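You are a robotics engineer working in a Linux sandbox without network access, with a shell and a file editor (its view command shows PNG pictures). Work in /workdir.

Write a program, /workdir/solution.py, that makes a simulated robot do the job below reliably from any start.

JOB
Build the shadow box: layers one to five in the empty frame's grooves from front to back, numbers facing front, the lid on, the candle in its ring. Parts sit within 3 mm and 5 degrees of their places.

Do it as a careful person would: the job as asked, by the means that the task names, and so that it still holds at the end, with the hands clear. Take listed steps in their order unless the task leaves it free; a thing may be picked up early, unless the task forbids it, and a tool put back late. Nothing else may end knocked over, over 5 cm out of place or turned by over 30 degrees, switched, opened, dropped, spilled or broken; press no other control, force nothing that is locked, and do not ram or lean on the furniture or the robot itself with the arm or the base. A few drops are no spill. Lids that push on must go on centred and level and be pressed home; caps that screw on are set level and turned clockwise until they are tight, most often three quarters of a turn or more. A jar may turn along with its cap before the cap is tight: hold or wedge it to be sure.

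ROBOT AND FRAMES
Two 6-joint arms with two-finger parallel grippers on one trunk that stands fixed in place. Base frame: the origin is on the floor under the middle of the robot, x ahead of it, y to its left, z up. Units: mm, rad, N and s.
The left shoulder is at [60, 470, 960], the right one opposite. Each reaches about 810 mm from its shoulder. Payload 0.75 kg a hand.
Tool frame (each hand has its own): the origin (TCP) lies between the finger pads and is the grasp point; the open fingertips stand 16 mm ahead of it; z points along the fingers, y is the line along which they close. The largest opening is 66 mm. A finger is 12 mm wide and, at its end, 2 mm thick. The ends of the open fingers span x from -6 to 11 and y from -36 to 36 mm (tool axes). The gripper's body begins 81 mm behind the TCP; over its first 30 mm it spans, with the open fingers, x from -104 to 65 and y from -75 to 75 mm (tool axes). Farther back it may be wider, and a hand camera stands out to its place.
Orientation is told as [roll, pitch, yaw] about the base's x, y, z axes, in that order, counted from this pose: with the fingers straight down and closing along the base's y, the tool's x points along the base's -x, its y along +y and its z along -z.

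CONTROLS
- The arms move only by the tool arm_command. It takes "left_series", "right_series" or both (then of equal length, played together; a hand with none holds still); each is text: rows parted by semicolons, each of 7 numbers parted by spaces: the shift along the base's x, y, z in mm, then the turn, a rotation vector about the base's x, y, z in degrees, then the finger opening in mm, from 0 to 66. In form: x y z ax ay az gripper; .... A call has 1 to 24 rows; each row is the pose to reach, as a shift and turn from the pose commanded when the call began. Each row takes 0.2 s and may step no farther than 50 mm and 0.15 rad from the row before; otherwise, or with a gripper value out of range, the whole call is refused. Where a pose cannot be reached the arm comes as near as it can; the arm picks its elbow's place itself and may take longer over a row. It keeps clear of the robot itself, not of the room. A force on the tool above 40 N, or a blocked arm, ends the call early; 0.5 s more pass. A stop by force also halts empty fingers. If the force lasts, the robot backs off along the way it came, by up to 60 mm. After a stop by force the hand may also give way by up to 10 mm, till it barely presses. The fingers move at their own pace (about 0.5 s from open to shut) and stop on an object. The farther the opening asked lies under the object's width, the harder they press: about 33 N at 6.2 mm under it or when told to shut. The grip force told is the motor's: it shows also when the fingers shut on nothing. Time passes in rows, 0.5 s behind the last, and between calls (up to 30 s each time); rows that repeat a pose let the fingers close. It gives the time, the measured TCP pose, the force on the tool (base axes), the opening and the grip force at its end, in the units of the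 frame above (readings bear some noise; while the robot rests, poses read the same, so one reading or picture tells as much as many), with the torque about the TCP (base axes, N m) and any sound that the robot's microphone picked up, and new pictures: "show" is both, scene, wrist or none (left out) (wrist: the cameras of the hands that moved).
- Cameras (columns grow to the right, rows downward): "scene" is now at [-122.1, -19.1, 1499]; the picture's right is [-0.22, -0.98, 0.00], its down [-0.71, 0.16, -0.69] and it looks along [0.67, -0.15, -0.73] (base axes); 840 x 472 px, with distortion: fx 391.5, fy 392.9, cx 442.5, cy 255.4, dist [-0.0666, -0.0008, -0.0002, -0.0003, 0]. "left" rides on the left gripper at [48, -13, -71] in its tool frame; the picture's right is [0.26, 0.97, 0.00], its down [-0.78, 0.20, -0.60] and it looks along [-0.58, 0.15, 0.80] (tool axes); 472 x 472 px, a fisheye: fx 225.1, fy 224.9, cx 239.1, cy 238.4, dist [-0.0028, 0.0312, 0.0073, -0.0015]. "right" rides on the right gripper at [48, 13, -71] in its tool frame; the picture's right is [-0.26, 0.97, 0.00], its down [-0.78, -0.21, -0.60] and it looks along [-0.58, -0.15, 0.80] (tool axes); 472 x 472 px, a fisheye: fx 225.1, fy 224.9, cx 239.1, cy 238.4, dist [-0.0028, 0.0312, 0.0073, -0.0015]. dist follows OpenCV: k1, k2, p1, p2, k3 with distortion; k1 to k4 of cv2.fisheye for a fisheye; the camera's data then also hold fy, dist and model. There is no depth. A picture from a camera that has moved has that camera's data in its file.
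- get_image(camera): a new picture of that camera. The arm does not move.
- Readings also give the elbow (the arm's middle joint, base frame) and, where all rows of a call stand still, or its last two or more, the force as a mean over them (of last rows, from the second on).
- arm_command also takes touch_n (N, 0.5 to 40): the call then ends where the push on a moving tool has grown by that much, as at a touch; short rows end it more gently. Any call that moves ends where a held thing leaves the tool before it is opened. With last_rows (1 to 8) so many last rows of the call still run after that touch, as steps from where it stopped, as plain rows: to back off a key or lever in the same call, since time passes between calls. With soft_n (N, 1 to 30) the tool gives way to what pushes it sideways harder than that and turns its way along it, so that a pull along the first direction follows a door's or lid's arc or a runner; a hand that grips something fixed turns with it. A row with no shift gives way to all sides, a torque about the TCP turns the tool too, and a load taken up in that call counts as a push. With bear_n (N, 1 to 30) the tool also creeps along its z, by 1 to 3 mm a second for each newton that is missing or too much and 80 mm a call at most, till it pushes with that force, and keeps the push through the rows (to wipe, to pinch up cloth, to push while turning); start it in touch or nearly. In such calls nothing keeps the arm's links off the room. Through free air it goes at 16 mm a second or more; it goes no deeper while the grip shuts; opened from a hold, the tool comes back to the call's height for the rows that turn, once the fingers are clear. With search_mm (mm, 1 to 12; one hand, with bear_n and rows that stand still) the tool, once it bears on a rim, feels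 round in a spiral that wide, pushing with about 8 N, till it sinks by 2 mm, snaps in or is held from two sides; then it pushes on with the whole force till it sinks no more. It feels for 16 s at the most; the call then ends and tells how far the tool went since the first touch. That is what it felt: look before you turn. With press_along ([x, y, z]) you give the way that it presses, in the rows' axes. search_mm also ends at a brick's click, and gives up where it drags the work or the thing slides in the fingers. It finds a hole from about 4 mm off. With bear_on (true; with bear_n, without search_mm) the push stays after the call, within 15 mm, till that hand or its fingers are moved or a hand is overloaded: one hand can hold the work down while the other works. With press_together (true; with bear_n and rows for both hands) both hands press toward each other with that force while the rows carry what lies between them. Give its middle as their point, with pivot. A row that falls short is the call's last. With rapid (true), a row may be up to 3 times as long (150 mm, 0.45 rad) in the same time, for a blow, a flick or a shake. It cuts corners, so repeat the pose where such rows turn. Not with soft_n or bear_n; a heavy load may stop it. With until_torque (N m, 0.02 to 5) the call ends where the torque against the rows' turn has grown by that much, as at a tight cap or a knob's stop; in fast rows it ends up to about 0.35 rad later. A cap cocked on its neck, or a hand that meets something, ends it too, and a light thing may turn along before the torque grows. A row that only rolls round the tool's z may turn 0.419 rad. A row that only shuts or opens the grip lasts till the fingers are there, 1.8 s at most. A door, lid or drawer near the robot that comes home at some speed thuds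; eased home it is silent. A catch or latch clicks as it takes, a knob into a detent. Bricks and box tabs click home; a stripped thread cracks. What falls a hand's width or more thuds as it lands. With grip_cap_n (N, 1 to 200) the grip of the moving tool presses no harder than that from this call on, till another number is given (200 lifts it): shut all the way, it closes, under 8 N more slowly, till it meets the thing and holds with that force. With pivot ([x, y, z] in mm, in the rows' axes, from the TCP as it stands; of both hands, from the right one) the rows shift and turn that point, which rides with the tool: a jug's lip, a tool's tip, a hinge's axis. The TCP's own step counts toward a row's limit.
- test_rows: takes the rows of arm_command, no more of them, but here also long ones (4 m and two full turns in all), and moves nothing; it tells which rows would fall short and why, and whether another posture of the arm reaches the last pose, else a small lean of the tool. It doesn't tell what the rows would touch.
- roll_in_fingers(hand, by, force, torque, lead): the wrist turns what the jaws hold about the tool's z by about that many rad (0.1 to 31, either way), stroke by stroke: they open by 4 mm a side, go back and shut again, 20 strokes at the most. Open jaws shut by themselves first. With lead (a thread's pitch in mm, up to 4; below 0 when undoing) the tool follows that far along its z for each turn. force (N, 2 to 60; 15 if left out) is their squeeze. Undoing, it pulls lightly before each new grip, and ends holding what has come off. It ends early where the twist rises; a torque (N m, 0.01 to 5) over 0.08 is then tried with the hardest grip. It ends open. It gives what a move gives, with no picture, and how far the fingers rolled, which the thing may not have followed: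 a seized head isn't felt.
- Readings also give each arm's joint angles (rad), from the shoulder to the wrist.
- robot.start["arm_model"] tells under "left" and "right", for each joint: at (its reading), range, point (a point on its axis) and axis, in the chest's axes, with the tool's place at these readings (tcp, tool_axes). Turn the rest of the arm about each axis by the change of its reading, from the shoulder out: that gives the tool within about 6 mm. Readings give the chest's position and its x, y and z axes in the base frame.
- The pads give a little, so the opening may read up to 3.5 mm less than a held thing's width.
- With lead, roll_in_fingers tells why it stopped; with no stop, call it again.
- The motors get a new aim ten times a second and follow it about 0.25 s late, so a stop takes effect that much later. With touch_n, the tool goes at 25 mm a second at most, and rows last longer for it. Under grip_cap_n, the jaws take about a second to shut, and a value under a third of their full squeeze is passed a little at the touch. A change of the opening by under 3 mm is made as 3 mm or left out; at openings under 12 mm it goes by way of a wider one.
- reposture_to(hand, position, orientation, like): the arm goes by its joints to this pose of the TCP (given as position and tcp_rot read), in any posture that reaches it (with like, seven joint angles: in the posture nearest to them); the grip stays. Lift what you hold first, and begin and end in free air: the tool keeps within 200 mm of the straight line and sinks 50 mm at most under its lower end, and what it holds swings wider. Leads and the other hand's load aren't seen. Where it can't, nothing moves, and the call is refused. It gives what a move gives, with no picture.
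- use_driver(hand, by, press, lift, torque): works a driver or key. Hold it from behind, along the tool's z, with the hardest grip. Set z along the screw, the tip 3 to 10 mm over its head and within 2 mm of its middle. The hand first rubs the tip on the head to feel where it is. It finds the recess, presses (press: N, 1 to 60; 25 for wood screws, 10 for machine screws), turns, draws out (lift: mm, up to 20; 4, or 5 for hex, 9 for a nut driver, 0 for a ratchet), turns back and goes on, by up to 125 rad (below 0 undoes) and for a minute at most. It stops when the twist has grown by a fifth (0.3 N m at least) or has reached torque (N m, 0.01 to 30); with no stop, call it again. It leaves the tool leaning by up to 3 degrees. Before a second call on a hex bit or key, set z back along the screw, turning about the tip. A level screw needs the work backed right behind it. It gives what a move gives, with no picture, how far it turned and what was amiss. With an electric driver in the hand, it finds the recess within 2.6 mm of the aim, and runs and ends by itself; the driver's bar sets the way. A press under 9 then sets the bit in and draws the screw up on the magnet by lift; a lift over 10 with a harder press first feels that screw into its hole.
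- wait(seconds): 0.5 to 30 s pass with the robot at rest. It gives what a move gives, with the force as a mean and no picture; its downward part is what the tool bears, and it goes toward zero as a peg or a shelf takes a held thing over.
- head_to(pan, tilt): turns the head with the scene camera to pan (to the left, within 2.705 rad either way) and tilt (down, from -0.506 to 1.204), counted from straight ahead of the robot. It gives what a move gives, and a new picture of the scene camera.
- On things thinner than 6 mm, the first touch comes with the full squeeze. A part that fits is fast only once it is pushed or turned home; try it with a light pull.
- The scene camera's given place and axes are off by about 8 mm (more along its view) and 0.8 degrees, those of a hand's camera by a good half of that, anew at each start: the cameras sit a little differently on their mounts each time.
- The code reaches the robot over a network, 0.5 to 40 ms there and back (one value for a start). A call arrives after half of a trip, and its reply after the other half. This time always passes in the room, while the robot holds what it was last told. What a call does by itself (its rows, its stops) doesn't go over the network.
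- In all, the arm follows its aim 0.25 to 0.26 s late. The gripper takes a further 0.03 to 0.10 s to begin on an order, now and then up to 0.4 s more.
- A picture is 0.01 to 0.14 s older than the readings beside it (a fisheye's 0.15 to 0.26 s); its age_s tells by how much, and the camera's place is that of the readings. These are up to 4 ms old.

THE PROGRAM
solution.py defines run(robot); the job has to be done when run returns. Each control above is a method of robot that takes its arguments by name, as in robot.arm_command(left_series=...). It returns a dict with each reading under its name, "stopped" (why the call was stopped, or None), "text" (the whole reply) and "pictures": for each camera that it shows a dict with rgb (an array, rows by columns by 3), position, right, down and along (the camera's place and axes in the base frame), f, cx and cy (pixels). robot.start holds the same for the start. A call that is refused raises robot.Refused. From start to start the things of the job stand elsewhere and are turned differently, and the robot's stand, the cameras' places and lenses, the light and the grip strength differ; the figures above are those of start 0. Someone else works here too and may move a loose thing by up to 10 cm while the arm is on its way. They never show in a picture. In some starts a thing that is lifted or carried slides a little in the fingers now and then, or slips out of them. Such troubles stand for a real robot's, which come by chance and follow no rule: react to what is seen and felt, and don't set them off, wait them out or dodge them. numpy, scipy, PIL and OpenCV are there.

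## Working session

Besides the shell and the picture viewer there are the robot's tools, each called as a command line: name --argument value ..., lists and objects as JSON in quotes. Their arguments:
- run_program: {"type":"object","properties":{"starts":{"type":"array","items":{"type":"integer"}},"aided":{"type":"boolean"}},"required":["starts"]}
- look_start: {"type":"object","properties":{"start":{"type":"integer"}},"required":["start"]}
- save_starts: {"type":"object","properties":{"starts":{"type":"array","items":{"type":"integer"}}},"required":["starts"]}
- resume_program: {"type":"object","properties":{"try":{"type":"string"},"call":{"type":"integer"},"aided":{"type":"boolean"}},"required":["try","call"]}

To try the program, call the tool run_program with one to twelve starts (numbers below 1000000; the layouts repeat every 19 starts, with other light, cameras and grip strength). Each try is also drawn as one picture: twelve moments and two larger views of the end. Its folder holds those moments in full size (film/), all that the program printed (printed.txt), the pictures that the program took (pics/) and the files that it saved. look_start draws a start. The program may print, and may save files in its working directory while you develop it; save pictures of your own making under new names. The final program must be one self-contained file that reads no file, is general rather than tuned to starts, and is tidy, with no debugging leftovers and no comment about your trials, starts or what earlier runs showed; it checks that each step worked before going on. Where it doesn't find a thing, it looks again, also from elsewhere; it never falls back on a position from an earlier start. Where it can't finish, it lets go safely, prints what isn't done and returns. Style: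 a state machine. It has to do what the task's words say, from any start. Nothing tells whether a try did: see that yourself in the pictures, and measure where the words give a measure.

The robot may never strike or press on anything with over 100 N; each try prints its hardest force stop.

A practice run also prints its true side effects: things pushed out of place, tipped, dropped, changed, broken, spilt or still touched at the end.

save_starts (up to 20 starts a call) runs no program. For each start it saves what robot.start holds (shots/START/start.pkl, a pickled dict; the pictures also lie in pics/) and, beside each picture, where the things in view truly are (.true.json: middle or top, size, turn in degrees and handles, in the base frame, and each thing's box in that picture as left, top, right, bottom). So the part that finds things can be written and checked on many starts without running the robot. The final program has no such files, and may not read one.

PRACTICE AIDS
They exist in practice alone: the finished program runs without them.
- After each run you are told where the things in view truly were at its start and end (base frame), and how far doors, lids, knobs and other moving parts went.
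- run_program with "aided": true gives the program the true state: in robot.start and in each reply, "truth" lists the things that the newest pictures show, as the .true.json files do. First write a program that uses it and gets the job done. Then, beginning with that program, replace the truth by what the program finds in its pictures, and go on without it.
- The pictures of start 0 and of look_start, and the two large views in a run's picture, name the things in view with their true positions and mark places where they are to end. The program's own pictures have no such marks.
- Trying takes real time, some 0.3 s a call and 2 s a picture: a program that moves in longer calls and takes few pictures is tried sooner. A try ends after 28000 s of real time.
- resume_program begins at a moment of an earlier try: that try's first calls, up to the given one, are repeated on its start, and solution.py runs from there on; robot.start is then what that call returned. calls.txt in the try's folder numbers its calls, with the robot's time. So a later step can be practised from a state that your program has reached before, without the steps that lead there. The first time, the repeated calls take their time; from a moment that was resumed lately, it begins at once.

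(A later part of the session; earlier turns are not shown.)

run_program --starts '[2,10,4,8]' --aided true

```text
start 2: the program ran to its end; ended at 1212 s after 451 calls; force stops 1, the hardest at 44 N; side effects: sb candle is still touched; picture: runs/014_start2/film.png
truly, at the start (base frame, mm): empty shadow frame middle [296.0, 96.0, 802.0], turned -173.0 degrees; green scene layer middle [301.0, 243.0, 813.0], turned -91.0 degrees; red scene layer middle [361.0, 242.0, 813.0], turned -91.0 degrees; teal scene layer middle [241.0, 244.0, 813.0], turned -91.0 degrees; purple scene layer middle [331.0, 243.0, 813.0], turned -91.0 degrees; blue scene layer middle [266.0, 243.0, 813.0], turned -91.0 degrees; shadow frame lid middle [255.0, -119.0, 775.0], turned -91.0 degrees; battery candle middle [342.0, -112.0, 793.0], turned -163.0 degrees; teal project mat middle [296.0, 18.0, 744.0], turned -91.0 degrees; slotted layer holder middle [298.0, 243.0, 760.0], turned -91.0 degrees; rubber stamp middle [490.0, -140.0, 753.0], turned -84.0 degrees; glued sample scene middle [333.0, -294.0, 825.0], turned -91.0 degrees; card blank middle [520.0, 100.0, 741.0], turned -86.0 degrees; rubber stamp middle [550.0, -70.0, 753.0], turned -90.0 degrees; card blank middle [510.0, 460.0, 741.0], turned -91.0 degrees; card scrap middle [480.0, 300.0, 741.0], turned -170.0 degrees
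truly, at the end (base frame, mm): empty shadow frame middle [296.0, 95.0, 802.0], turned -174.0 degrees; green scene layer middle [292.0, 139.0, 817.0], turned -174.0 degrees; red scene layer middle [293.0, 128.0, 817.0], turned -174.0 degrees; teal scene layer middle [294.0, 118.0, 817.0], turned -174.0 degrees; purple scene layer middle [295.0, 109.0, 817.0], turned -174.0 degrees; blue scene layer middle [294.0, 98.0, 817.0], turned -174.0 degrees; shadow frame lid middle [292.0, 120.0, 874.0], turned 6.0 degrees; battery candle middle [297.0, 56.0, 834.0], turned -6.0 degrees; teal project mat middle [296.0, 18.0, 744.0], turned -91.0 degrees; slotted layer holder middle [286.0, 254.0, 760.0], turned -89.0 degrees; card scrap middle [480.0, 300.0, 741.0], turned -170.0 degrees; card blank middle [520.0, 100.0, 741.0], turned -86.0 degrees; rubber stamp middle [490.0, -140.0, 753.0], turned -84.0 degrees; rubber stamp middle [550.0, -70.0, 753.0], turned -90.0 degrees; ink cube middle [590.0, 320.0, 755.0], turned -100.0 degrees; card blank middle [510.0, 460.0, 741.0], turned -91.0 degrees
rame 0.76 candle 0.86 cam [-0.1 -0.2 -0.1  0.9 -0.4  0.1]
   [347] tool-grip [-0.5 -0.2  0.3] [ 0.2 -0.1 -0.1]
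   grip right 0.0 -> 28.1
[348 134s] lift candle
[349 134s] carry candle
   reg mat 0.56 frame 0.74 lid 0.88 holder 0.85 cam [-0.3  2.6 -0.4 -4.7 -1.6 -1.1]
Trouble with the candle: it or the frame is not where it should be
[356 138s] back_off candle
[364 138s] begin candle
[364 138s] survey candle
   reg mat 0.99 sample 0.83 frame 0.89 lid 0.92 holder 0.90 cam [  0.5   0.    0.3  -0.6   1.9 -16.7]
[365 139s] carry candle
   reg mat 0.72 frame 0.77 lid 0.88 holder 0.97 cam [-0.2  0.  -0.1  0.2 -0.4  0.3]
Trouble with the candle: it or the frame is not where it should be
[371 142s] back_off candle
[380 142s] begin candle
[380 142s] survey candle
   reg mat 0.99 sample 0.82 frame 0.90 lid 0.92 holder 0.90 cam [  0.5   0.    0.3  -0.2   1.8 -16.4]
[381 143s] carry candle
   reg mat 0.65 frame 0.72 lid 0.82 holder 0.89 cam [-0.1 -0.   0.1 -0.3 -0.1  0.4]
Trouble with the candle: it or the frame is not where it should be
[387 147s] back_off candle
[396 147s] begin candle
[396 147s] survey candle
   reg mat 0.99 sample 0.82 frame 0.89 lid 0.92 holder 0.90 cam [  0.5  -0.    0.3   0.1   1.3 -16.2]
[397 148s] carry candle
   reg mat 0.62 frame 0.75 lid 0.87 holder 0.95 cam [-0.1  0.  -0.1  0.3  0.3 -0. ]
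Trouble with the candle: it or the frame is not where it should be
[403 152s] back_off candle
[412 152s] begin candle
[412 152s] survey candle
   reg mat 0.99 sample 0.83 frame 0.89 lid 0.92 holder 0.92 cam [  0.5   0.    0.3  -0.2   1.  -16. ]
[413 153s] carry candle
   reg mat 0.65 frame 0.75 lid 0.87 holder 0.92 cam [ 0.   0.1 -0.1 -0.6  0.4 -0.2]
Trouble with the candle: it or the frame is not where it should be
[419 157s] back_off candle
[428 157s] begin candle
[428 157s] survey candle
   reg mat 0.99 sample 0.84 frame 0.90 lid 0.93 holder 0.90 cam [  0.5  -0.    0.3   0.1   0.7 -15.6]
[429 158s] carry candle
   reg mat 0.76 frame 0.73 lid 0.87 holder 0.98 cam [-0.1 -0.1  0.1  0.2  0.3  0.2]
Trouble with the candle: it or the frame is not where it should be
[435 162s] back_off candle
[444 162s] begin candle
[444 162s] survey candle
   reg mat 0.99 sample 0.84 frame 0.90 lid 0.93 holder 0.92 cam [  0.6   0.    0.3  -0.4   0.8 -15.5]
[445 163s] carry candle
   reg mat 0.71 frame 0.73 lid 0.87 holder 0.95 cam [-0.   0.1 -0.  -0.1  0.1  0.1]
Trouble with the candle: it or the frame is not where it should be
[451 167s] give_up candle
Not done: the candle

start 10: the program ran to its end; ended at 1296 s after 443 calls; force stops 0; side effects: sb candle is still touched; picture: runs/014_start10/film.png
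truly, at the start (base frame, mm): empty shadow frame middle [341.0, -56.0, 802.0], turned -89.0 degrees; green scene layer middle [349.0, 129.0, 813.0], turned -89.0 degrees; red scene layer middle [409.0, 129.0, 813.0], turned -89.0 degrees; teal scene layer middle [289.0, 128.0, 813.0], turned -89.0 degrees; purple scene layer middle [379.0, 129.0, 813.0], turned -89.0 degrees; blue scene layer middle [314.0, 128.0, 813.0], turned -89.0 degrees; shadow frame lid middle [311.0, -234.0, 775.0], turned -89.0 degrees; battery candle middle [411.0, -216.0, 793.0], turned -179.0 degrees; slotted layer holder middle [346.0, 129.0, 760.0], turned -89.0 degrees; teal project mat middle [349.0, -96.0, 744.0], turned -89.0 degrees; glued sample scene middle [393.0, -408.0, 825.0], turned -89.0 degrees; card scrap middle [530.0, 150.0, 741.0], turned -170.0 degrees; rubber stamp middle [540.0, -290.0, 753.0], turned -84.0 degrees; rubber stamp middle [600.0, -220.0, 753.0], turned -90.0 degrees; card blank middle [570.0, -50.0, 741.0], turned -86.0 degrees; card blank middle [560.0, 310.0, 741.0], turned -91.0 degrees
truly, at the end (base frame, mm): empty shadow frame middle [341.0, -57.0, 802.0], turned -89.0 degrees; green scene layer middle [298.0, -58.0, 817.0], turned -89.0 degrees; red scene layer middle [308.0, -57.0, 817.0], turned -89.0 degrees; teal scene layer middle [318.0, -57.0, 817.0], turned -89.0 degrees; shadow frame lid middle [316.0, -56.0, 874.0], turned 91.0 degrees; battery candle middle [372.0, -63.0, 836.0], turned 60.0 degrees; teal project mat middle [349.0, -96.0, 744.0], turned -89.0 degrees; slotted layer holder middle [334.0, 132.0, 760.0], turned -88.0 degrees; card blank middle [570.0, -50.0, 741.0], turned -86.0 degrees; card scrap middle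 [530.0, 150.0, 741.0], turned -170.0 degrees; rubber stamp middle [600.0, -220.0, 753.0], turned -90.0 degrees; rubber stamp middle [540.0, -290.0, 753.0], turned -84.0 degrees; glued sample scene middle [393.0, -408.0, 825.0], turned -89.0 degrees; ink cube middle [640.0, 170.0, 755.0], turned -100.0 degrees; gift tag middle [733.0, -51.0, 741.0], turned -94.0 degrees; gift tag middle [733.0, -140.0, 741.0], turned -85.0 degrees
5] n [490  19 432 189] feet [ 1.9  4.7 48.8] rot [4.  0.4 1.5] hold [-0.3 -0.3 -1.9] [-1.1  0.2 -1.3]
        TRUE-mine [-0.2  0.2 -0. ] yaw 153 tilt 4
[306 122s] align candle
      settle right [-2.4  1.3  4.8] Fz 1.4
      settle right [ 1.4  1.  -0.2] Fz 2.1
Trouble with the candle: it or the frame is not where it should be
[310 124s] back_off candle
[322 124s] begin candle
[322 124s] survey candle
   reg mat 0.97 sample 0.86 frame 0.97 lid 1.00 holder 1.00 cam [-0.2 -0.2  0.6  2.9 -6.7 -8.3]
[323 126s] carry candle
   reg mat 0.99 frame 0.66 1 0.34 lid 0.65 holder 0.96 cam [-0.6  0.7  0.4 -1.6 -2.5 -0.5]
Trouble with the candle: it or the frame is not where it should be
[332 130s] back_off candle
[343 131s] begin candle
[343 131s] survey candle
   reg mat 0.97 sample 0.86 frame 0.97 lid 1.00 holder 1.00 cam [-0.2 -0.2  0.6  2.8 -6.5 -8.5]
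[344 132s] carry candle
   reg mat 1.00 frame 0.71 1 0.17 lid 0.81 holder 0.97 cam [-0.1 -0.2 -0.2  0.6  0.7  0.7]
Trouble with the candle: it or the frame is not where it should be
[353 137s] back_off candle
[365 137s] begin candle
[365 137s] survey candle
   reg mat 0.97 sample 0.88 frame 0.97 lid 1.00 holder 1.00 cam [-0.2 -0.2  0.6  2.8 -6.7 -8.3]
[366 138s] carry candle
   reg mat 1.00 frame 0.73 1 0.21 lid 0.82 holder 0.96 cam [ 0.1 -0.  -0.   0.2 -0.2  0.1]
Trouble with the candle: it or the frame is not where it should be
[375 142s] back_off candle
[387 143s] begin candle
[387 143s] survey candle
   reg mat 0.97 sample 0.86 frame 0.97 lid 1.00 holder 1.00 cam [-0.2 -0.2  0.6  2.4 -6.7 -8.4]
[388 144s] carry candle
   reg mat 1.00 frame 0.73 1 0.17 lid 0.81 holder 0.97 cam [-0.   0.1 -0.  -0.2  0.2 -0.1]
Trouble with the candle: it or the frame is not where it should be
[397 148s] back_off candle
[411 148s] begin candle
[411 148s] survey candle
   reg mat 0.97 sample 0.87 frame 0.97 lid 1.00 holder 1.00 cam [-0.2 -0.2  0.6  2.4 -6.5 -8.4]
[412 149s] carry candle
   reg mat 0.99 frame 0.71 1 0.21 lid 0.77 holder 0.97 cam [ 0.2  0.1  0.  -0.8 -0.7 -0.6]
Trouble with the candle: it or the frame is not where it should be
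[421 154s] back_off candle
[433 154s] begin candle
[433 154s] survey candle
   reg mat 0.97 sample 0.85 frame 0.97 lid 1.00 holder 1.00 cam [-0.2 -0.2  0.6  2.5 -6.6 -8.4]
[434 155s] carry candle
   reg mat 0.99 frame 0.71 1 0.17 lid 0.75 holder 0.96 cam [-0.3  0.   0.2  0.3 -0.   0.6]
Trouble with the candle: it or the frame is not where it should be
[443 160s] give_up candle
Not done: the candle

start 4: the program ran to its end; ended at 1243 s after 447 calls; force stops 0; side effects: sb candle is still touched; picture: runs/014_start4/film.png
truly, at the start (base frame, mm): empty shadow frame middle [369.0, 41.0, 802.0], turned 99.0 degrees; green scene layer middle [401.0, 212.0, 813.0], turned -91.0 degrees; red scene layer middle [461.0, 211.0, 813.0], turned -91.0 degrees; teal scene layer middle [341.0, 212.0, 813.0], turned -91.0 degrees; purple scene layer middle [431.0, 211.0, 813.0], turned -91.0 degrees; blue scene layer middle [366.0, 212.0, 813.0], turned -91.0 degrees; shadow frame lid middle [354.0, -150.0, 775.0], turned -91.0 degrees; battery candle middle [455.0, -134.0, 793.0], turned 179.0 degrees; slotted layer holder middle [398.0, 212.0, 760.0], turned -91.0 degrees; teal project mat middle [396.0, -13.0, 744.0], turned -91.0 degrees; glued sample scene middle [433.0, -326.0, 825.0], turned -91.0 degrees; card scrap middle [580.0, 250.0, 741.0], turned -170.0 degrees; rubber stamp middle [590.0, -190.0, 753.0], turned -84.0 degrees; card blank middle [620.0, 50.0, 741.0], turned -86.0 degrees
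truly, at the end (base frame, mm): empty shadow frame middle [370.0, 41.0, 802.0], turned 99.0 degrees; green scene layer middle [413.0, 47.0, 817.0], turned 99.0 degrees; red scene layer middle [404.0, 45.0, 817.0], turned 99.0 degrees; teal scene layer middle [394.0, 44.0, 817.0], turned 99.0 degrees; purple scene layer middle [384.0, 43.0, 817.0], turned 99.0 degrees; shadow frame lid middle [395.0, 45.0, 874.0], turned -81.0 degrees; battery candle middle [336.0, 27.0, 830.0], turned -161.0 degrees; teal project mat middle [396.0, -13.0, 744.0], turned -91.0 degrees; slotted layer holder middle [382.0, 225.0, 760.0], turned -90.0 degrees; card scrap middle [580.0, 250.0, 741.0], turned -170.0 degrees; card blank middle [620.0, 50.0, 741.0], turned -86.0 degrees; ink cube middle [690.0, 270.0, 755.0], turned -100.0 degrees; card blank middle [610.0, 410.0, 741.0], turned -91.0 degrees; rubber stamp middle [590.0, -190.0, 753.0], turned -84.0 degrees; rubber stamp middle [650.0, -120.0, 753.0], turned -90.0 degrees; glued sample scene middle [433.0, -326.0, 825.0], turned -91.0 degrees
truly, parts that move: stamp platform lid turns from 0 (shut) to 168 (open) degrees: -0.8 at the start, -0.8 to -0.8 on the way, -0.8 at the end
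]
[359 124s] carry candle
   reg mat 0.76 frame 0.75 lid 0.91 holder 0.82 cam [ 0.1  0.  -0.  -0.2  0.1 -0.2]
   [366] watch q [77 51 76 74] n [497  18 483 184] feet [-7.   1.9 30.4] rot [-0.8  0.1  0.5] hold [0.2 0.  0.1] [-0.2 -0.3 -1.7]
        TRUE-mine [-0.2 -0.9  0.3] yaw 91 tilt 1
[366 129s] align candle
      settle right [-0.2  3.1  3.6] Fz 1.5
      settle right [0.  0.4 0.9] Fz 1.5
Trouble with the candle: it or the frame is not where it should be
[370 131s] back_off candle
[379 131s] begin candle
[379 131s] survey candle
   reg mat 0.99 sample 0.82 frame 0.98 lid 1.00 holder 0.91 cam [  1.2   0.5  -0.2  -5.7  11.1 -13.7]
[380 132s] carry candle
   reg mat 0.79 frame 0.75 lid 0.90 holder 0.81 cam [ 0.1 -0.  -0.  -0.4 -0.2 -0.4]
   [387] watch q [75 57 75 72] n [487  18 455 182] feet [-8.6  4.3 31. ] rot [-1.   0.6  0.9] hold [0.2 0.  0.3] [-0.3 -0.5 -1.9]
        TRUE-mine [-0.4 -0.6  0.7] yaw 95 tilt 1
[387 137s] align candle
      settle right [-1.1  4.6  2.5] Fz 1.1
      settle right [0.  0.6 2.7] Fz 1.3
Trouble with the candle: it or the frame is not where it should be
[391 138s] back_off candle
[401 139s] begin candle
[401 139s] survey candle
   reg mat 0.99 sample 0.84 frame 0.97 lid 1.00 holder 0.94 cam [  1.3   0.5  -0.2  -6.2  11.  -13.2]
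[402 140s] carry candle
   reg mat 0.87 frame 0.77 lid 0.92 holder 0.81 cam [ 0.1 -0.  -0.2 -0.3 -0.  -0.9]
   [409] watch q [76 68 76 72] n [484  19 489 180] feet [-9.1 -0.9 29.5] rot [-0.7 -3.3  0.4] hold [ 0.6 -0.   1.2] [-0.5 -3.8 -1.5]
        TRUE-mine [ 0.1 -0.3  0.3] yaw 99 tilt 3
[409 146s] align candle
      settle right [-0.7  6.2  5.7] Fz 0.4
      settle right [-0.1 -0.3 -0.7] Fz 1.1
Trouble with the candle: it or the frame is not where it should be
[413 148s] back_off candle
[422 148s] begin candle
[422 148s] survey candle
   reg mat 0.99 sample 0.82 frame 0.97 lid 1.00 holder 0.93 cam [  1.3   0.5  -0.3  -4.9  10.5 -12.9]
[423 149s] carry candle
   reg mat 0.81 frame 0.78 lid 0.92 holder 0.83 cam [ 0.   0.1  0.1 -0.3  0.2  0.1]
Trouble with the candle: it or the frame is not where it should be
[430 155s] back_off candle
[439 155s] begin candle
[439 155s] survey candle
   reg mat 0.99 sample 0.82 frame 0.97 lid 1.00 holder 0.90 cam [  1.3   0.5  -0.3  -4.9  10.2 -12.4]
[440 157s] carry candle
   reg mat 0.89 frame 0.80 lid 0.92 holder 0.81 cam [ 0.  -0.1 -0.  -0.2 -0.5 -0.7]
Trouble with the candle: it or the frame is not where it should be
[447 163s] give_up candle
Not done: the candle

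start 8: the program ran to its end; ended at 1236 s after 435 calls; force stops 0; side effects: sb candle is still touched; picture: runs/014_start8/film.png
truly, at the start (base frame, mm): empty shadow frame middle [293.0, 65.0, 802.0], turned -89.0 degrees; green scene layer middle [302.0, 250.0, 813.0], turned -89.0 degrees; red scene layer middle [362.0, 251.0, 813.0], turned -89.0 degrees; teal scene layer middle [241.0, 250.0, 813.0], turned -89.0 degrees; purple scene layer middle [331.0, 251.0, 813.0], turned -89.0 degrees; blue scene layer middle [266.0, 250.0, 813.0], turned -89.0 degrees; shadow frame lid middle [262.0, -112.0, 775.0], turned -89.0 degrees; battery candle middle [362.0, -94.0, 793.0], turned -179.0 degrees; teal project mat middle [301.0, 25.0, 744.0], turned -89.0 degrees; card blank middle [520.0, 50.0, 741.0], turned -86.0 degrees; card blank middle [510.0, 410.0, 741.0], turned -91.0 degrees; glued sample scene middle [344.0, -286.0, 825.0], turned -89.0 degrees; rubber stamp middle [490.0, -190.0, 753.0], turned -84.0 degrees; rubber stamp middle [550.0, -120.0, 753.0], turned -90.0 degrees; card scrap middle [480.0, 250.0, 741.0], turned -170.0 degrees; slotted layer holder middle [299.0, 250.0, 760.0], turned -89.0 degrees
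truly, at the end (base frame, mm): empty shadow frame middle [293.0, 65.0, 802.0], turned -89.0 degrees; green scene layer middle [249.0, 66.0, 817.0], turned -89.0 degrees; red scene layer middle [260.0, 65.0, 817.0], turned -89.0 degrees; teal scene layer middle [269.0, 64.0, 817.0], turned -89.0 degrees; shadow frame lid middle [268.0, 65.0, 874.0], turned -89.0 degrees; battery candle middle [322.0, 72.0, 837.0], turned 62.0 degrees; teal project mat middle [301.0, 25.0, 744.0], turned -89.0 degrees; slotted layer holder middle [283.0, 263.0, 760.0], turned -88.0 degrees; card blank middle [520.0, 50.0, 741.0], turned -86.0 degrees; card scrap middle [480.0, 250.0, 741.0], turned -170.0 degrees; rubber stamp middle [550.0, -120.0, 753.0], turned -90.0 degrees; rubber stamp middle [490.0, -190.0, 753.0], turned -84.0 degrees; ink cube middle [590.0, 270.0, 755.0], turned -100.0 degrees; glued sample scene middle [344.0, -286.0, 825.0], turned -89.0 degrees; gift tag middle [683.0, 50.0, 741.0], turned -94.0 degrees; gift tag middle [683.0, -40.0, 741.0], turned -85.0 degrees
] n [634  60 542 151] feet [ 4.2 -8.5 80. ] rot [-3.3 -7.1 13.4] hold [-0.7 -0.  -2.5] [ 0.5 -0.3  0.2]
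        TRUE-mine [-0.6 -0.8 -0.9] yaw 165 tilt 8
[289 119s] align candle
      settle left [-0.   1.6 11.5] Fz 1.8
      settle left [-0.5 -0.6 -0.5] Fz 1.1
Trouble with the candle: it or the frame is not where it should be
[293 121s] back_off candle
[307 122s] begin candle
[307 122s] survey candle
   reg mat 0.99 sample 0.83 frame 0.94 lid 1.00 holder 0.98 cam [-0.3  0.5  0.3 -3.6 -6.   6.1]
[308 123s] carry candle
   reg mat 0.90 frame 0.70 1 0.57 lid 0.72 holder 0.98 cam [ 0.1 -0.  -0.2 -0.3 -0.1 -0. ]
Trouble with the candle: it or the frame is not where it should be
[318 128s] back_off candle
[330 129s] begin candle
[330 129s] survey candle
   reg mat 1.00 sample 0.83 frame 0.94 lid 1.00 holder 0.96 cam [-0.3  0.5  0.2 -3.4 -5.7  5.9]
[331 130s] carry candle
   reg mat 0.92 frame 0.69 1 0.50 lid 0.72 holder 0.96 cam [-0.1 -0.4 -0.1  1.   1.2  0.3]
Trouble with the candle: it or the frame is not where it should be
[340 135s] back_off candle
[354 136s] begin candle
[354 136s] survey candle
   reg mat 0.99 sample 0.82 frame 0.94 lid 1.00 holder 0.97 cam [-0.3  0.4  0.2 -2.8 -5.3  5.6]
[355 137s] carry candle
   reg mat 0.95 frame 0.67 1 0.48 lid 0.74 holder 0.96 cam [ 0.1  0.2  0.1 -0.6  0.3 -0.1]
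Trouble with the candle: it or the frame is not where it should be
[364 141s] back_off candle
[377 141s] begin candle
[377 141s] survey candle
   reg mat 0.99 sample 0.83 frame 0.95 lid 1.00 holder 0.99 cam [-0.3  0.4  0.2 -2.2 -5.4  5.5]
[378 142s] carry candle
   reg mat 0.93 frame 0.69 1 0.48 lid 0.73 holder 0.96 cam [-0.2 -0.2 -0.  -0.3  0.  -0.5]
Trouble with the candle: it or the frame is not where it should be
[387 146s] back_off candle
[400 146s] begin candle
[400 146s] survey candle
   reg mat 0.99 sample 0.83 frame 0.93 lid 1.00 holder 0.99 cam [-0.3  0.4  0.1 -2.3 -4.9  5.3]
[401 147s] carry candle
   reg mat 0.94 frame 0.68 1 0.51 lid 0.75 holder 0.97 cam [ 0.2  0.3 -0.1 -0.3  0.6  0.3]
Trouble with the candle: it or the frame is not where it should be
[411 152s] back_off candle
[424 153s] begin candle
[424 153s] survey candle
   reg mat 0.99 sample 0.84 frame 0.94 lid 1.00 holder 0.99 cam [-0.3  0.4  0.1 -2.  -4.5  5.1]
[425 154s] carry candle
   reg mat 0.93 frame 0.66 1 0.38 lid 0.67 holder 0.94 cam [-0.  -0.  -0.1 -0.  -0.2 -0.4]
Trouble with the candle: it or the frame is not where it should be
[435 158s] give_up candle
Not done: the candle
```

```bash
cd /workdir && wc -l src/*.py dev/*.py && cat src/70_job.py
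```

```text
   162 src/10_geometry.py
    94 src/20_shapes.py
   344 src/30_vision.py
   166 src/40_arm.py
   152 src/50_bench.py
   200 src/60_plan.py
   277 src/70_job.py
    19 dev/ba.py
    26 dev/base.py
    19 dev/cmds.py
    33 dev/dry.py
    34 dev/ex1.py
    39 dev/ex2.py
    21 dev/ex3.py
     8 dev/ex4.py
    83 dev/fit0.py
    44 dev/geo.py
    67 dev/hooks.py
    76 dev/lib.py
    28 dev/rec.py
    47 dev/replay.py
     9 dev/t1.py
    29 dev/t10.py
    34 dev/t11.py
    13 dev/t12.py
    11 dev/t13.py
     9 dev/t14.py
    11 dev/t15.py
    22 dev/t16.py
    17 dev/t17.py
    22 dev/t18.py
     8 dev/t19.py
    13 dev/t2.py
    11 dev/t20.py
     6 dev/t21.py
    19 dev/t22.py
    14 dev/t23.py
     8 dev/t24.py
    16 dev/t25.py
    19 dev/t3.py
    28 dev/t4.py
    13 dev/t5.py
    29 dev/t6.py
    23 dev/t7.py
    24 dev/t8.py
    26 dev/t9.py
    26 dev/x1.py
  2399 total


# ---------------------------------------------------------------- the job

FIRST_LOOK, LATER_LOOK = np.array([0.035] * 3 + [11.0] * 3), np.array([0.014] * 3 + [4.0] * 3)
HEAD_POSES = ((0.0, 0.95), (0.35, 1.05), (-0.35, 0.85))
TROUBLES_PER_PART = 6


class Job:
    """The state machine.  Each state is a method that returns the next one."""

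    def __init__(self, robot):
        self.robot, self.bench = robot, Bench()
        self.arms = {hand: Arm(robot, hand) for hand in HANDS}
        self.calibrated, self.looked, self.numbers_read = set(), set(), False
        self.todo, self.troubles, self.tries = list(PARTS), 0, 0
        self.plan = self.hold = self.taken_from = None

    def run(self):
        state = self.begin
        while state:
            try:
                state = state()
            except (Trouble, self.robot.Refused) as trouble:
                print(f"Trouble with {title(self.part.name)}: {trouble}")
                self.troubles += 1
                state = self.back_off if self.troubles <= TROUBLES_PER_PART else self.give_up

    # ---- shorthands

    @property
    def part(self):
        return self.todo[0]

    @property
    def body(self):
        return self.bench.things[self.part.name]

    @property
    def worker(self):
        return self.arms[self.plan.hand]

    @property
    def watcher(self):
        return self.other(self.worker)

    def other(self, arm):
        return next(one for one in self.arms.values() if one is not arm)

    def seat(self, height=0.0):
        return lifted(self.bench.things["frame"].pose @ self.plan.seat, height)

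    def miss(self, height):
        """How far the held part's feet are from where they belong at a height over the seat, in the frame's axes."""
        offsets = apply(self.worker.tool @ self.hold, self.part.feet) - apply(self.seat(height), self.part.feet)
        return offsets @ self.bench.things["frame"].pose[:3, :3]

    def height(self):
        return self.miss(0)[:, 2].mean()

    def lined_up(self, height, play):
        return np.all(np.abs(self.miss(height)) < (*play, 4.0))

    # ---- moving

    def load_of(self, arm):
        """The body that an arm holds, if any, at its present place."""
        if self.hold is None or arm is not self.worker:
            return []
        self.body.pose = arm.tool @ self.hold
        return [self.body]

    def travel(self, arm, *goals):
        """Takes an arm to the first of the goals that it has a free way to."""
        load = self.load_of(arm)
        obstacles = self.bench.bodies(but=load) + OFF_LIMITS + self.other(arm).bodies()
        for goal in goals:
            path = Maze(arm.hand, arm.tool, goal, lambda tool: limbs(arm.hand, tool, max(arm.width, arm.opening))
                        + [Body(body.shape, tool @ self.hold) for body in load], obstacles).way()
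            if path:
                arm.move(path, 20 if load else 30)
                self.load_of(arm)
                return
        raise Trouble(f"the {arm.hand} arm has no free way")

    def park(self, arm):
        if np.linalg.norm(arm.tool[:3, 3] - PARKED[arm.hand][:3, 3]) > 60:
            self.travel(arm, PARKED[arm.hand])
        if not self.load_of(arm) and arm.opening < 66:
            arm.grip(66.0)

    def go_and_look(self, arm, points, dislike, hiding, busy=()):
        obstacles = self.bench.bodies() + OFF_LIMITS + self.other(arm).bodies() + list(busy)
        self.travel(arm, *lookouts(arm, View(self.robot.start["pictures"][arm.hand]), points, dislike, hiding, obstacles)[:4])

    # ---- seeing

    def locate(self, arm, name):
        """Finds from a hand's camera where that hand truly is, and where a thing and its neighbours stand."""
        bench, view = self.bench, arm.look()
        root = bench.members(name)[0]
        near = [one for one in bench.standing()
                if one == "mat" or np.linalg.norm(bench.things[one].middle - bench.things[root].middle) < 260]
        for spread in (LATER_LOOK, FIRST_LOOK, 1.6 * FIRST_LOOK)[arm.hand not in self.looked:]:
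            fit, qualities = bench.register(view, arm.bodies(), self.other(arm).bodies(), spread, near)
            if qualities.get(root, 0) > 0.5:
                arm.learn(view.pose @ inverse(arm.mount))
                self.looked.add(arm.hand)
                return view
            fit.undo()
        raise Trouble(f"{title(root)} is not where it was")

    def watch(self):
        """Finds from both hand cameras where the frame is, the held part over it, and the part in the fingers."""
        worker, watcher, part, body = self.worker, self.watcher, self.part, self.body
        body.pose = worker.tool @ part.snug(self.hold)
        own, side, frame = worker.look(), watcher.look(), self.bench.group("frame")
        holding, looking = worker.bodies(), watcher.bodies()
        scene = self.bench.bodies() + holding + looking
        pushing = Freedom(frame, pose(frame[0].middle), (0.0002, 0.0002, 0.02, 3.0, 3.0, 0.05))
        watching = Freedom([side] + looking, side.pose, LATER_LOOK / 4)
        carrying = Freedom([own, body] + holding, own.pose, LATER_LOOK)
        sliding = Freedom([body], worker.tool @ part.between_pads(self.hold),
                          (0.004, 0.05, 0.004 if part.flat else 0.03, 2.0, 0.3, 2.0))
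        sights = [(side, frame), (side, [body]), (own, frame)] + [(own, [body])] * (not part.flat)
        Fit(scene, sights[:1], [pushing, watching]).search(200).refine((3,))
        Fit(scene, sights[1:3], [carrying]).search()
        Fit(scene, sights[1::2], [sliding]).search(200)
        fit = Fit(scene, sights, [pushing, watching, sliding, carrying]).refine((3, 2, 1.5, 1.5))
        if fit.qualities[:2].min() < 0.45:
            raise Trouble("it or the frame is not where it should be")
        worker.learn(own.pose @ inverse(worker.mount))
        self.hold = inverse(worker.tool) @ body.pose

    # ---- states

    def begin(self):
        for arm in self.arms.values():
            self.park(arm)
            if arm.hand not in self.calibrated and arm.calibrate():
                self.calibrated.add(arm.hand)
        return self.survey

    def survey(self):
        missing = [name for name in STANDING if name not in self.bench.support]
        hiding = [body for arm in self.arms.values() for body in arm.bodies()]
        for pan, tilt in HEAD_POSES:
            missing = self.bench.update(View(self.robot.head_to(pan=pan, tilt=tilt)["pictures"]["scene"]), hiding, missing)
            if not missing:
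                return self.carry if self.hold is not None else self.choose if self.numbers_read else self.read_numbers
        raise Trouble(f"{title(missing[0])} is not to be seen")

    def read_numbers(self):
        holder = self.bench.things["holder"].pose
        arm = self.arms["left" if holder[1, 3] > 0 else "right"]
        points = np.array([apply(self.bench.things[number].pose, [tab_place(number), 0, 101]) for number in LAYERS])
        self.go_and_look(arm, points, lambda away: 4 * (away @ holder[:3, 0]) ** 2 + (away[:, 0] > 0), [])
        self.bench.face_layers(self.locate(arm, "holder"), arm.bodies())
        self.numbers_read = True
        return self.choose

    def choose(self):
        self.plan = plan_for(self.part, self.bench, self.arms)
        if self.plan is None:
            raise Trouble("no grip reaches both places")
        self.body.pose = self.body.pose @ self.plan.turn
        self.park(self.watcher)
        return self.reach

    def reach(self):
        arm = self.worker
        self.travel(arm, lifted(self.body.pose @ self.plan.grip, 75))
        self.locate(arm, self.part.name)
        arm.opening = self.part.opening
        return self.grasp

    def grasp(self):
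        arm, part = self.worker, self.part
        for height, play in ((part.over, (2.5, 2.5, 5.0)), (0, (1.5, 1.5, 2.0))):
            def is_there(tool, slack=1.0):
                return np.all(np.abs(tool - lifted(self.body.pose @ self.plan.grip, height))[:3, 3] < slack * np.array(play))

            for _ in range(4):
                arm.home_in(lifted(self.body.pose @ self.plan.grip, height), part.over + 22 - height, is_there)
                self.locate(arm, part.name)
                if is_there(arm.tool, 1.4):
                    break
            else:
                raise Trouble("the hand does not get to it")
        arm.grip(0.0)
        self.hold, self.taken_from = part.snug(inverse(arm.tool) @ self.body.pose), arm.tool
        self.bench.support[part.name] = "hand"
        return self.lift

    def lift(self):
        arm = self.worker
        arm.move([lifted(arm.tool, 20), lifted(arm.tool, self.part.lift)], [7, 15])
        return self.carry

    def carry(self):
        part, frame = self.part, self.bench.things["frame"].pose
        self.travel(self.worker, self.seat(part.clear + 20) @ inverse(self.hold))
        low = self.seat(part.mouth + 5)
        points = np.vstack([apply(low, part.feet), apply(low, (self.body.shape.low + self.body.shape.high) / 2),
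                            apply(frame, [(x, y, RIM) for x in (-70, 70) for y in (0, 66)])])
        busy = [body for height in (self.plan.release, part.mouth, part.clear)
                for body in limbs(self.plan.hand, self.seat(height) @ inverse(self.hold), part.opening)]
        self.go_and_look(self.watcher, points, lambda away: 4 * (away @ frame[:3, 0]) ** 2 + 1.5 * away[:, 2] ** 2,
                         limbs(self.plan.hand, low @ inverse(self.hold), part.thickness), busy)
        self.locate(self.watcher, "frame")
        self.watch()
        self.tries = 0
        return self.align

    def align(self):
        part, arm = self.part, self.worker
        hover = part.mouth + 5
        arm.home_in(self.seat(part.clear) @ inverse(self.hold), 20, lambda _: self.lined_up(part.clear, (2.5, 2.5)))
        for _ in range(6):
            self.watch()
            if self.lined_up(hover, 1.4 * part.play):
                return self.insert
            arm.home_in(self.seat(hover) @ inverse(self.hold), part.clear + 15 - hover,
                        lambda _: self.lined_up(hover, part.play))
        raise Trouble("it cannot be lined up")

    def insert(self):
        """Lowers the part in short steps till it is deep enough to be let go, or is held up."""
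        arm, heights = self.worker, [self.height()]
        arm.move([lifted(arm.tool, -9)], 4)
        while True:
            heights.append(self.height())
            if heights[-1] < self.plan.release + 1.5 or arm.push > 7 or heights[-5:][0] - heights[-1] < 1.5 * len(heights[-5:]) - 4:
                break
            arm.move([self.seat(max(heights[-1] - 9, self.plan.release - 3)) @ inverse(self.hold)], 5, 0.8)
        if heights[-1] < self.part.drop + 3:
            return self.release
        self.tries += 1
        if self.tries > 4:
            raise Trouble("it does not go in")
        arm.move([lifted(arm.tool, self.part.clear + 10 - heights[-1])], 10)
        return self.align

    def release(self):
        arm = self.worker
        arm.grip(self.part.thickness + 10.0)
        self.hold, self.body.pose = None, self.seat()
        self.bench.support[self.part.name] = "frame"
        arm.move([lifted(arm.tool, 70)], 10)
        return self.check

    def check(self):
        self.locate(self.watcher, "frame")
        self.park(self.watcher)
        self.park(self.worker)
        self.todo.pop(0)
        self.troubles = 0
        return self.survey if self.todo else None

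    def back_off(self):
        """Draws the hands straight up out of the work and parks them, to look at the bench anew."""
        for arm in self.arms.values():
            for _ in range(8):
                load = self.load_of(arm)
                if clearance(gripper(arm.tool, arm.width) + load, self.bench.bodies(but=load), 25) < 25:
                    arm.move([lifted(arm.tool, 25)], 10)
        for arm in sorted(self.arms.values(), key=lambda one: self.plan is not None and one is self.worker):
            self.park(arm)
        return self.begin

    def give_up(self):
        print("Not done:", ", ".join(title(part.name) for part in self.todo))


def run(robot):
    Job(robot).run()
```

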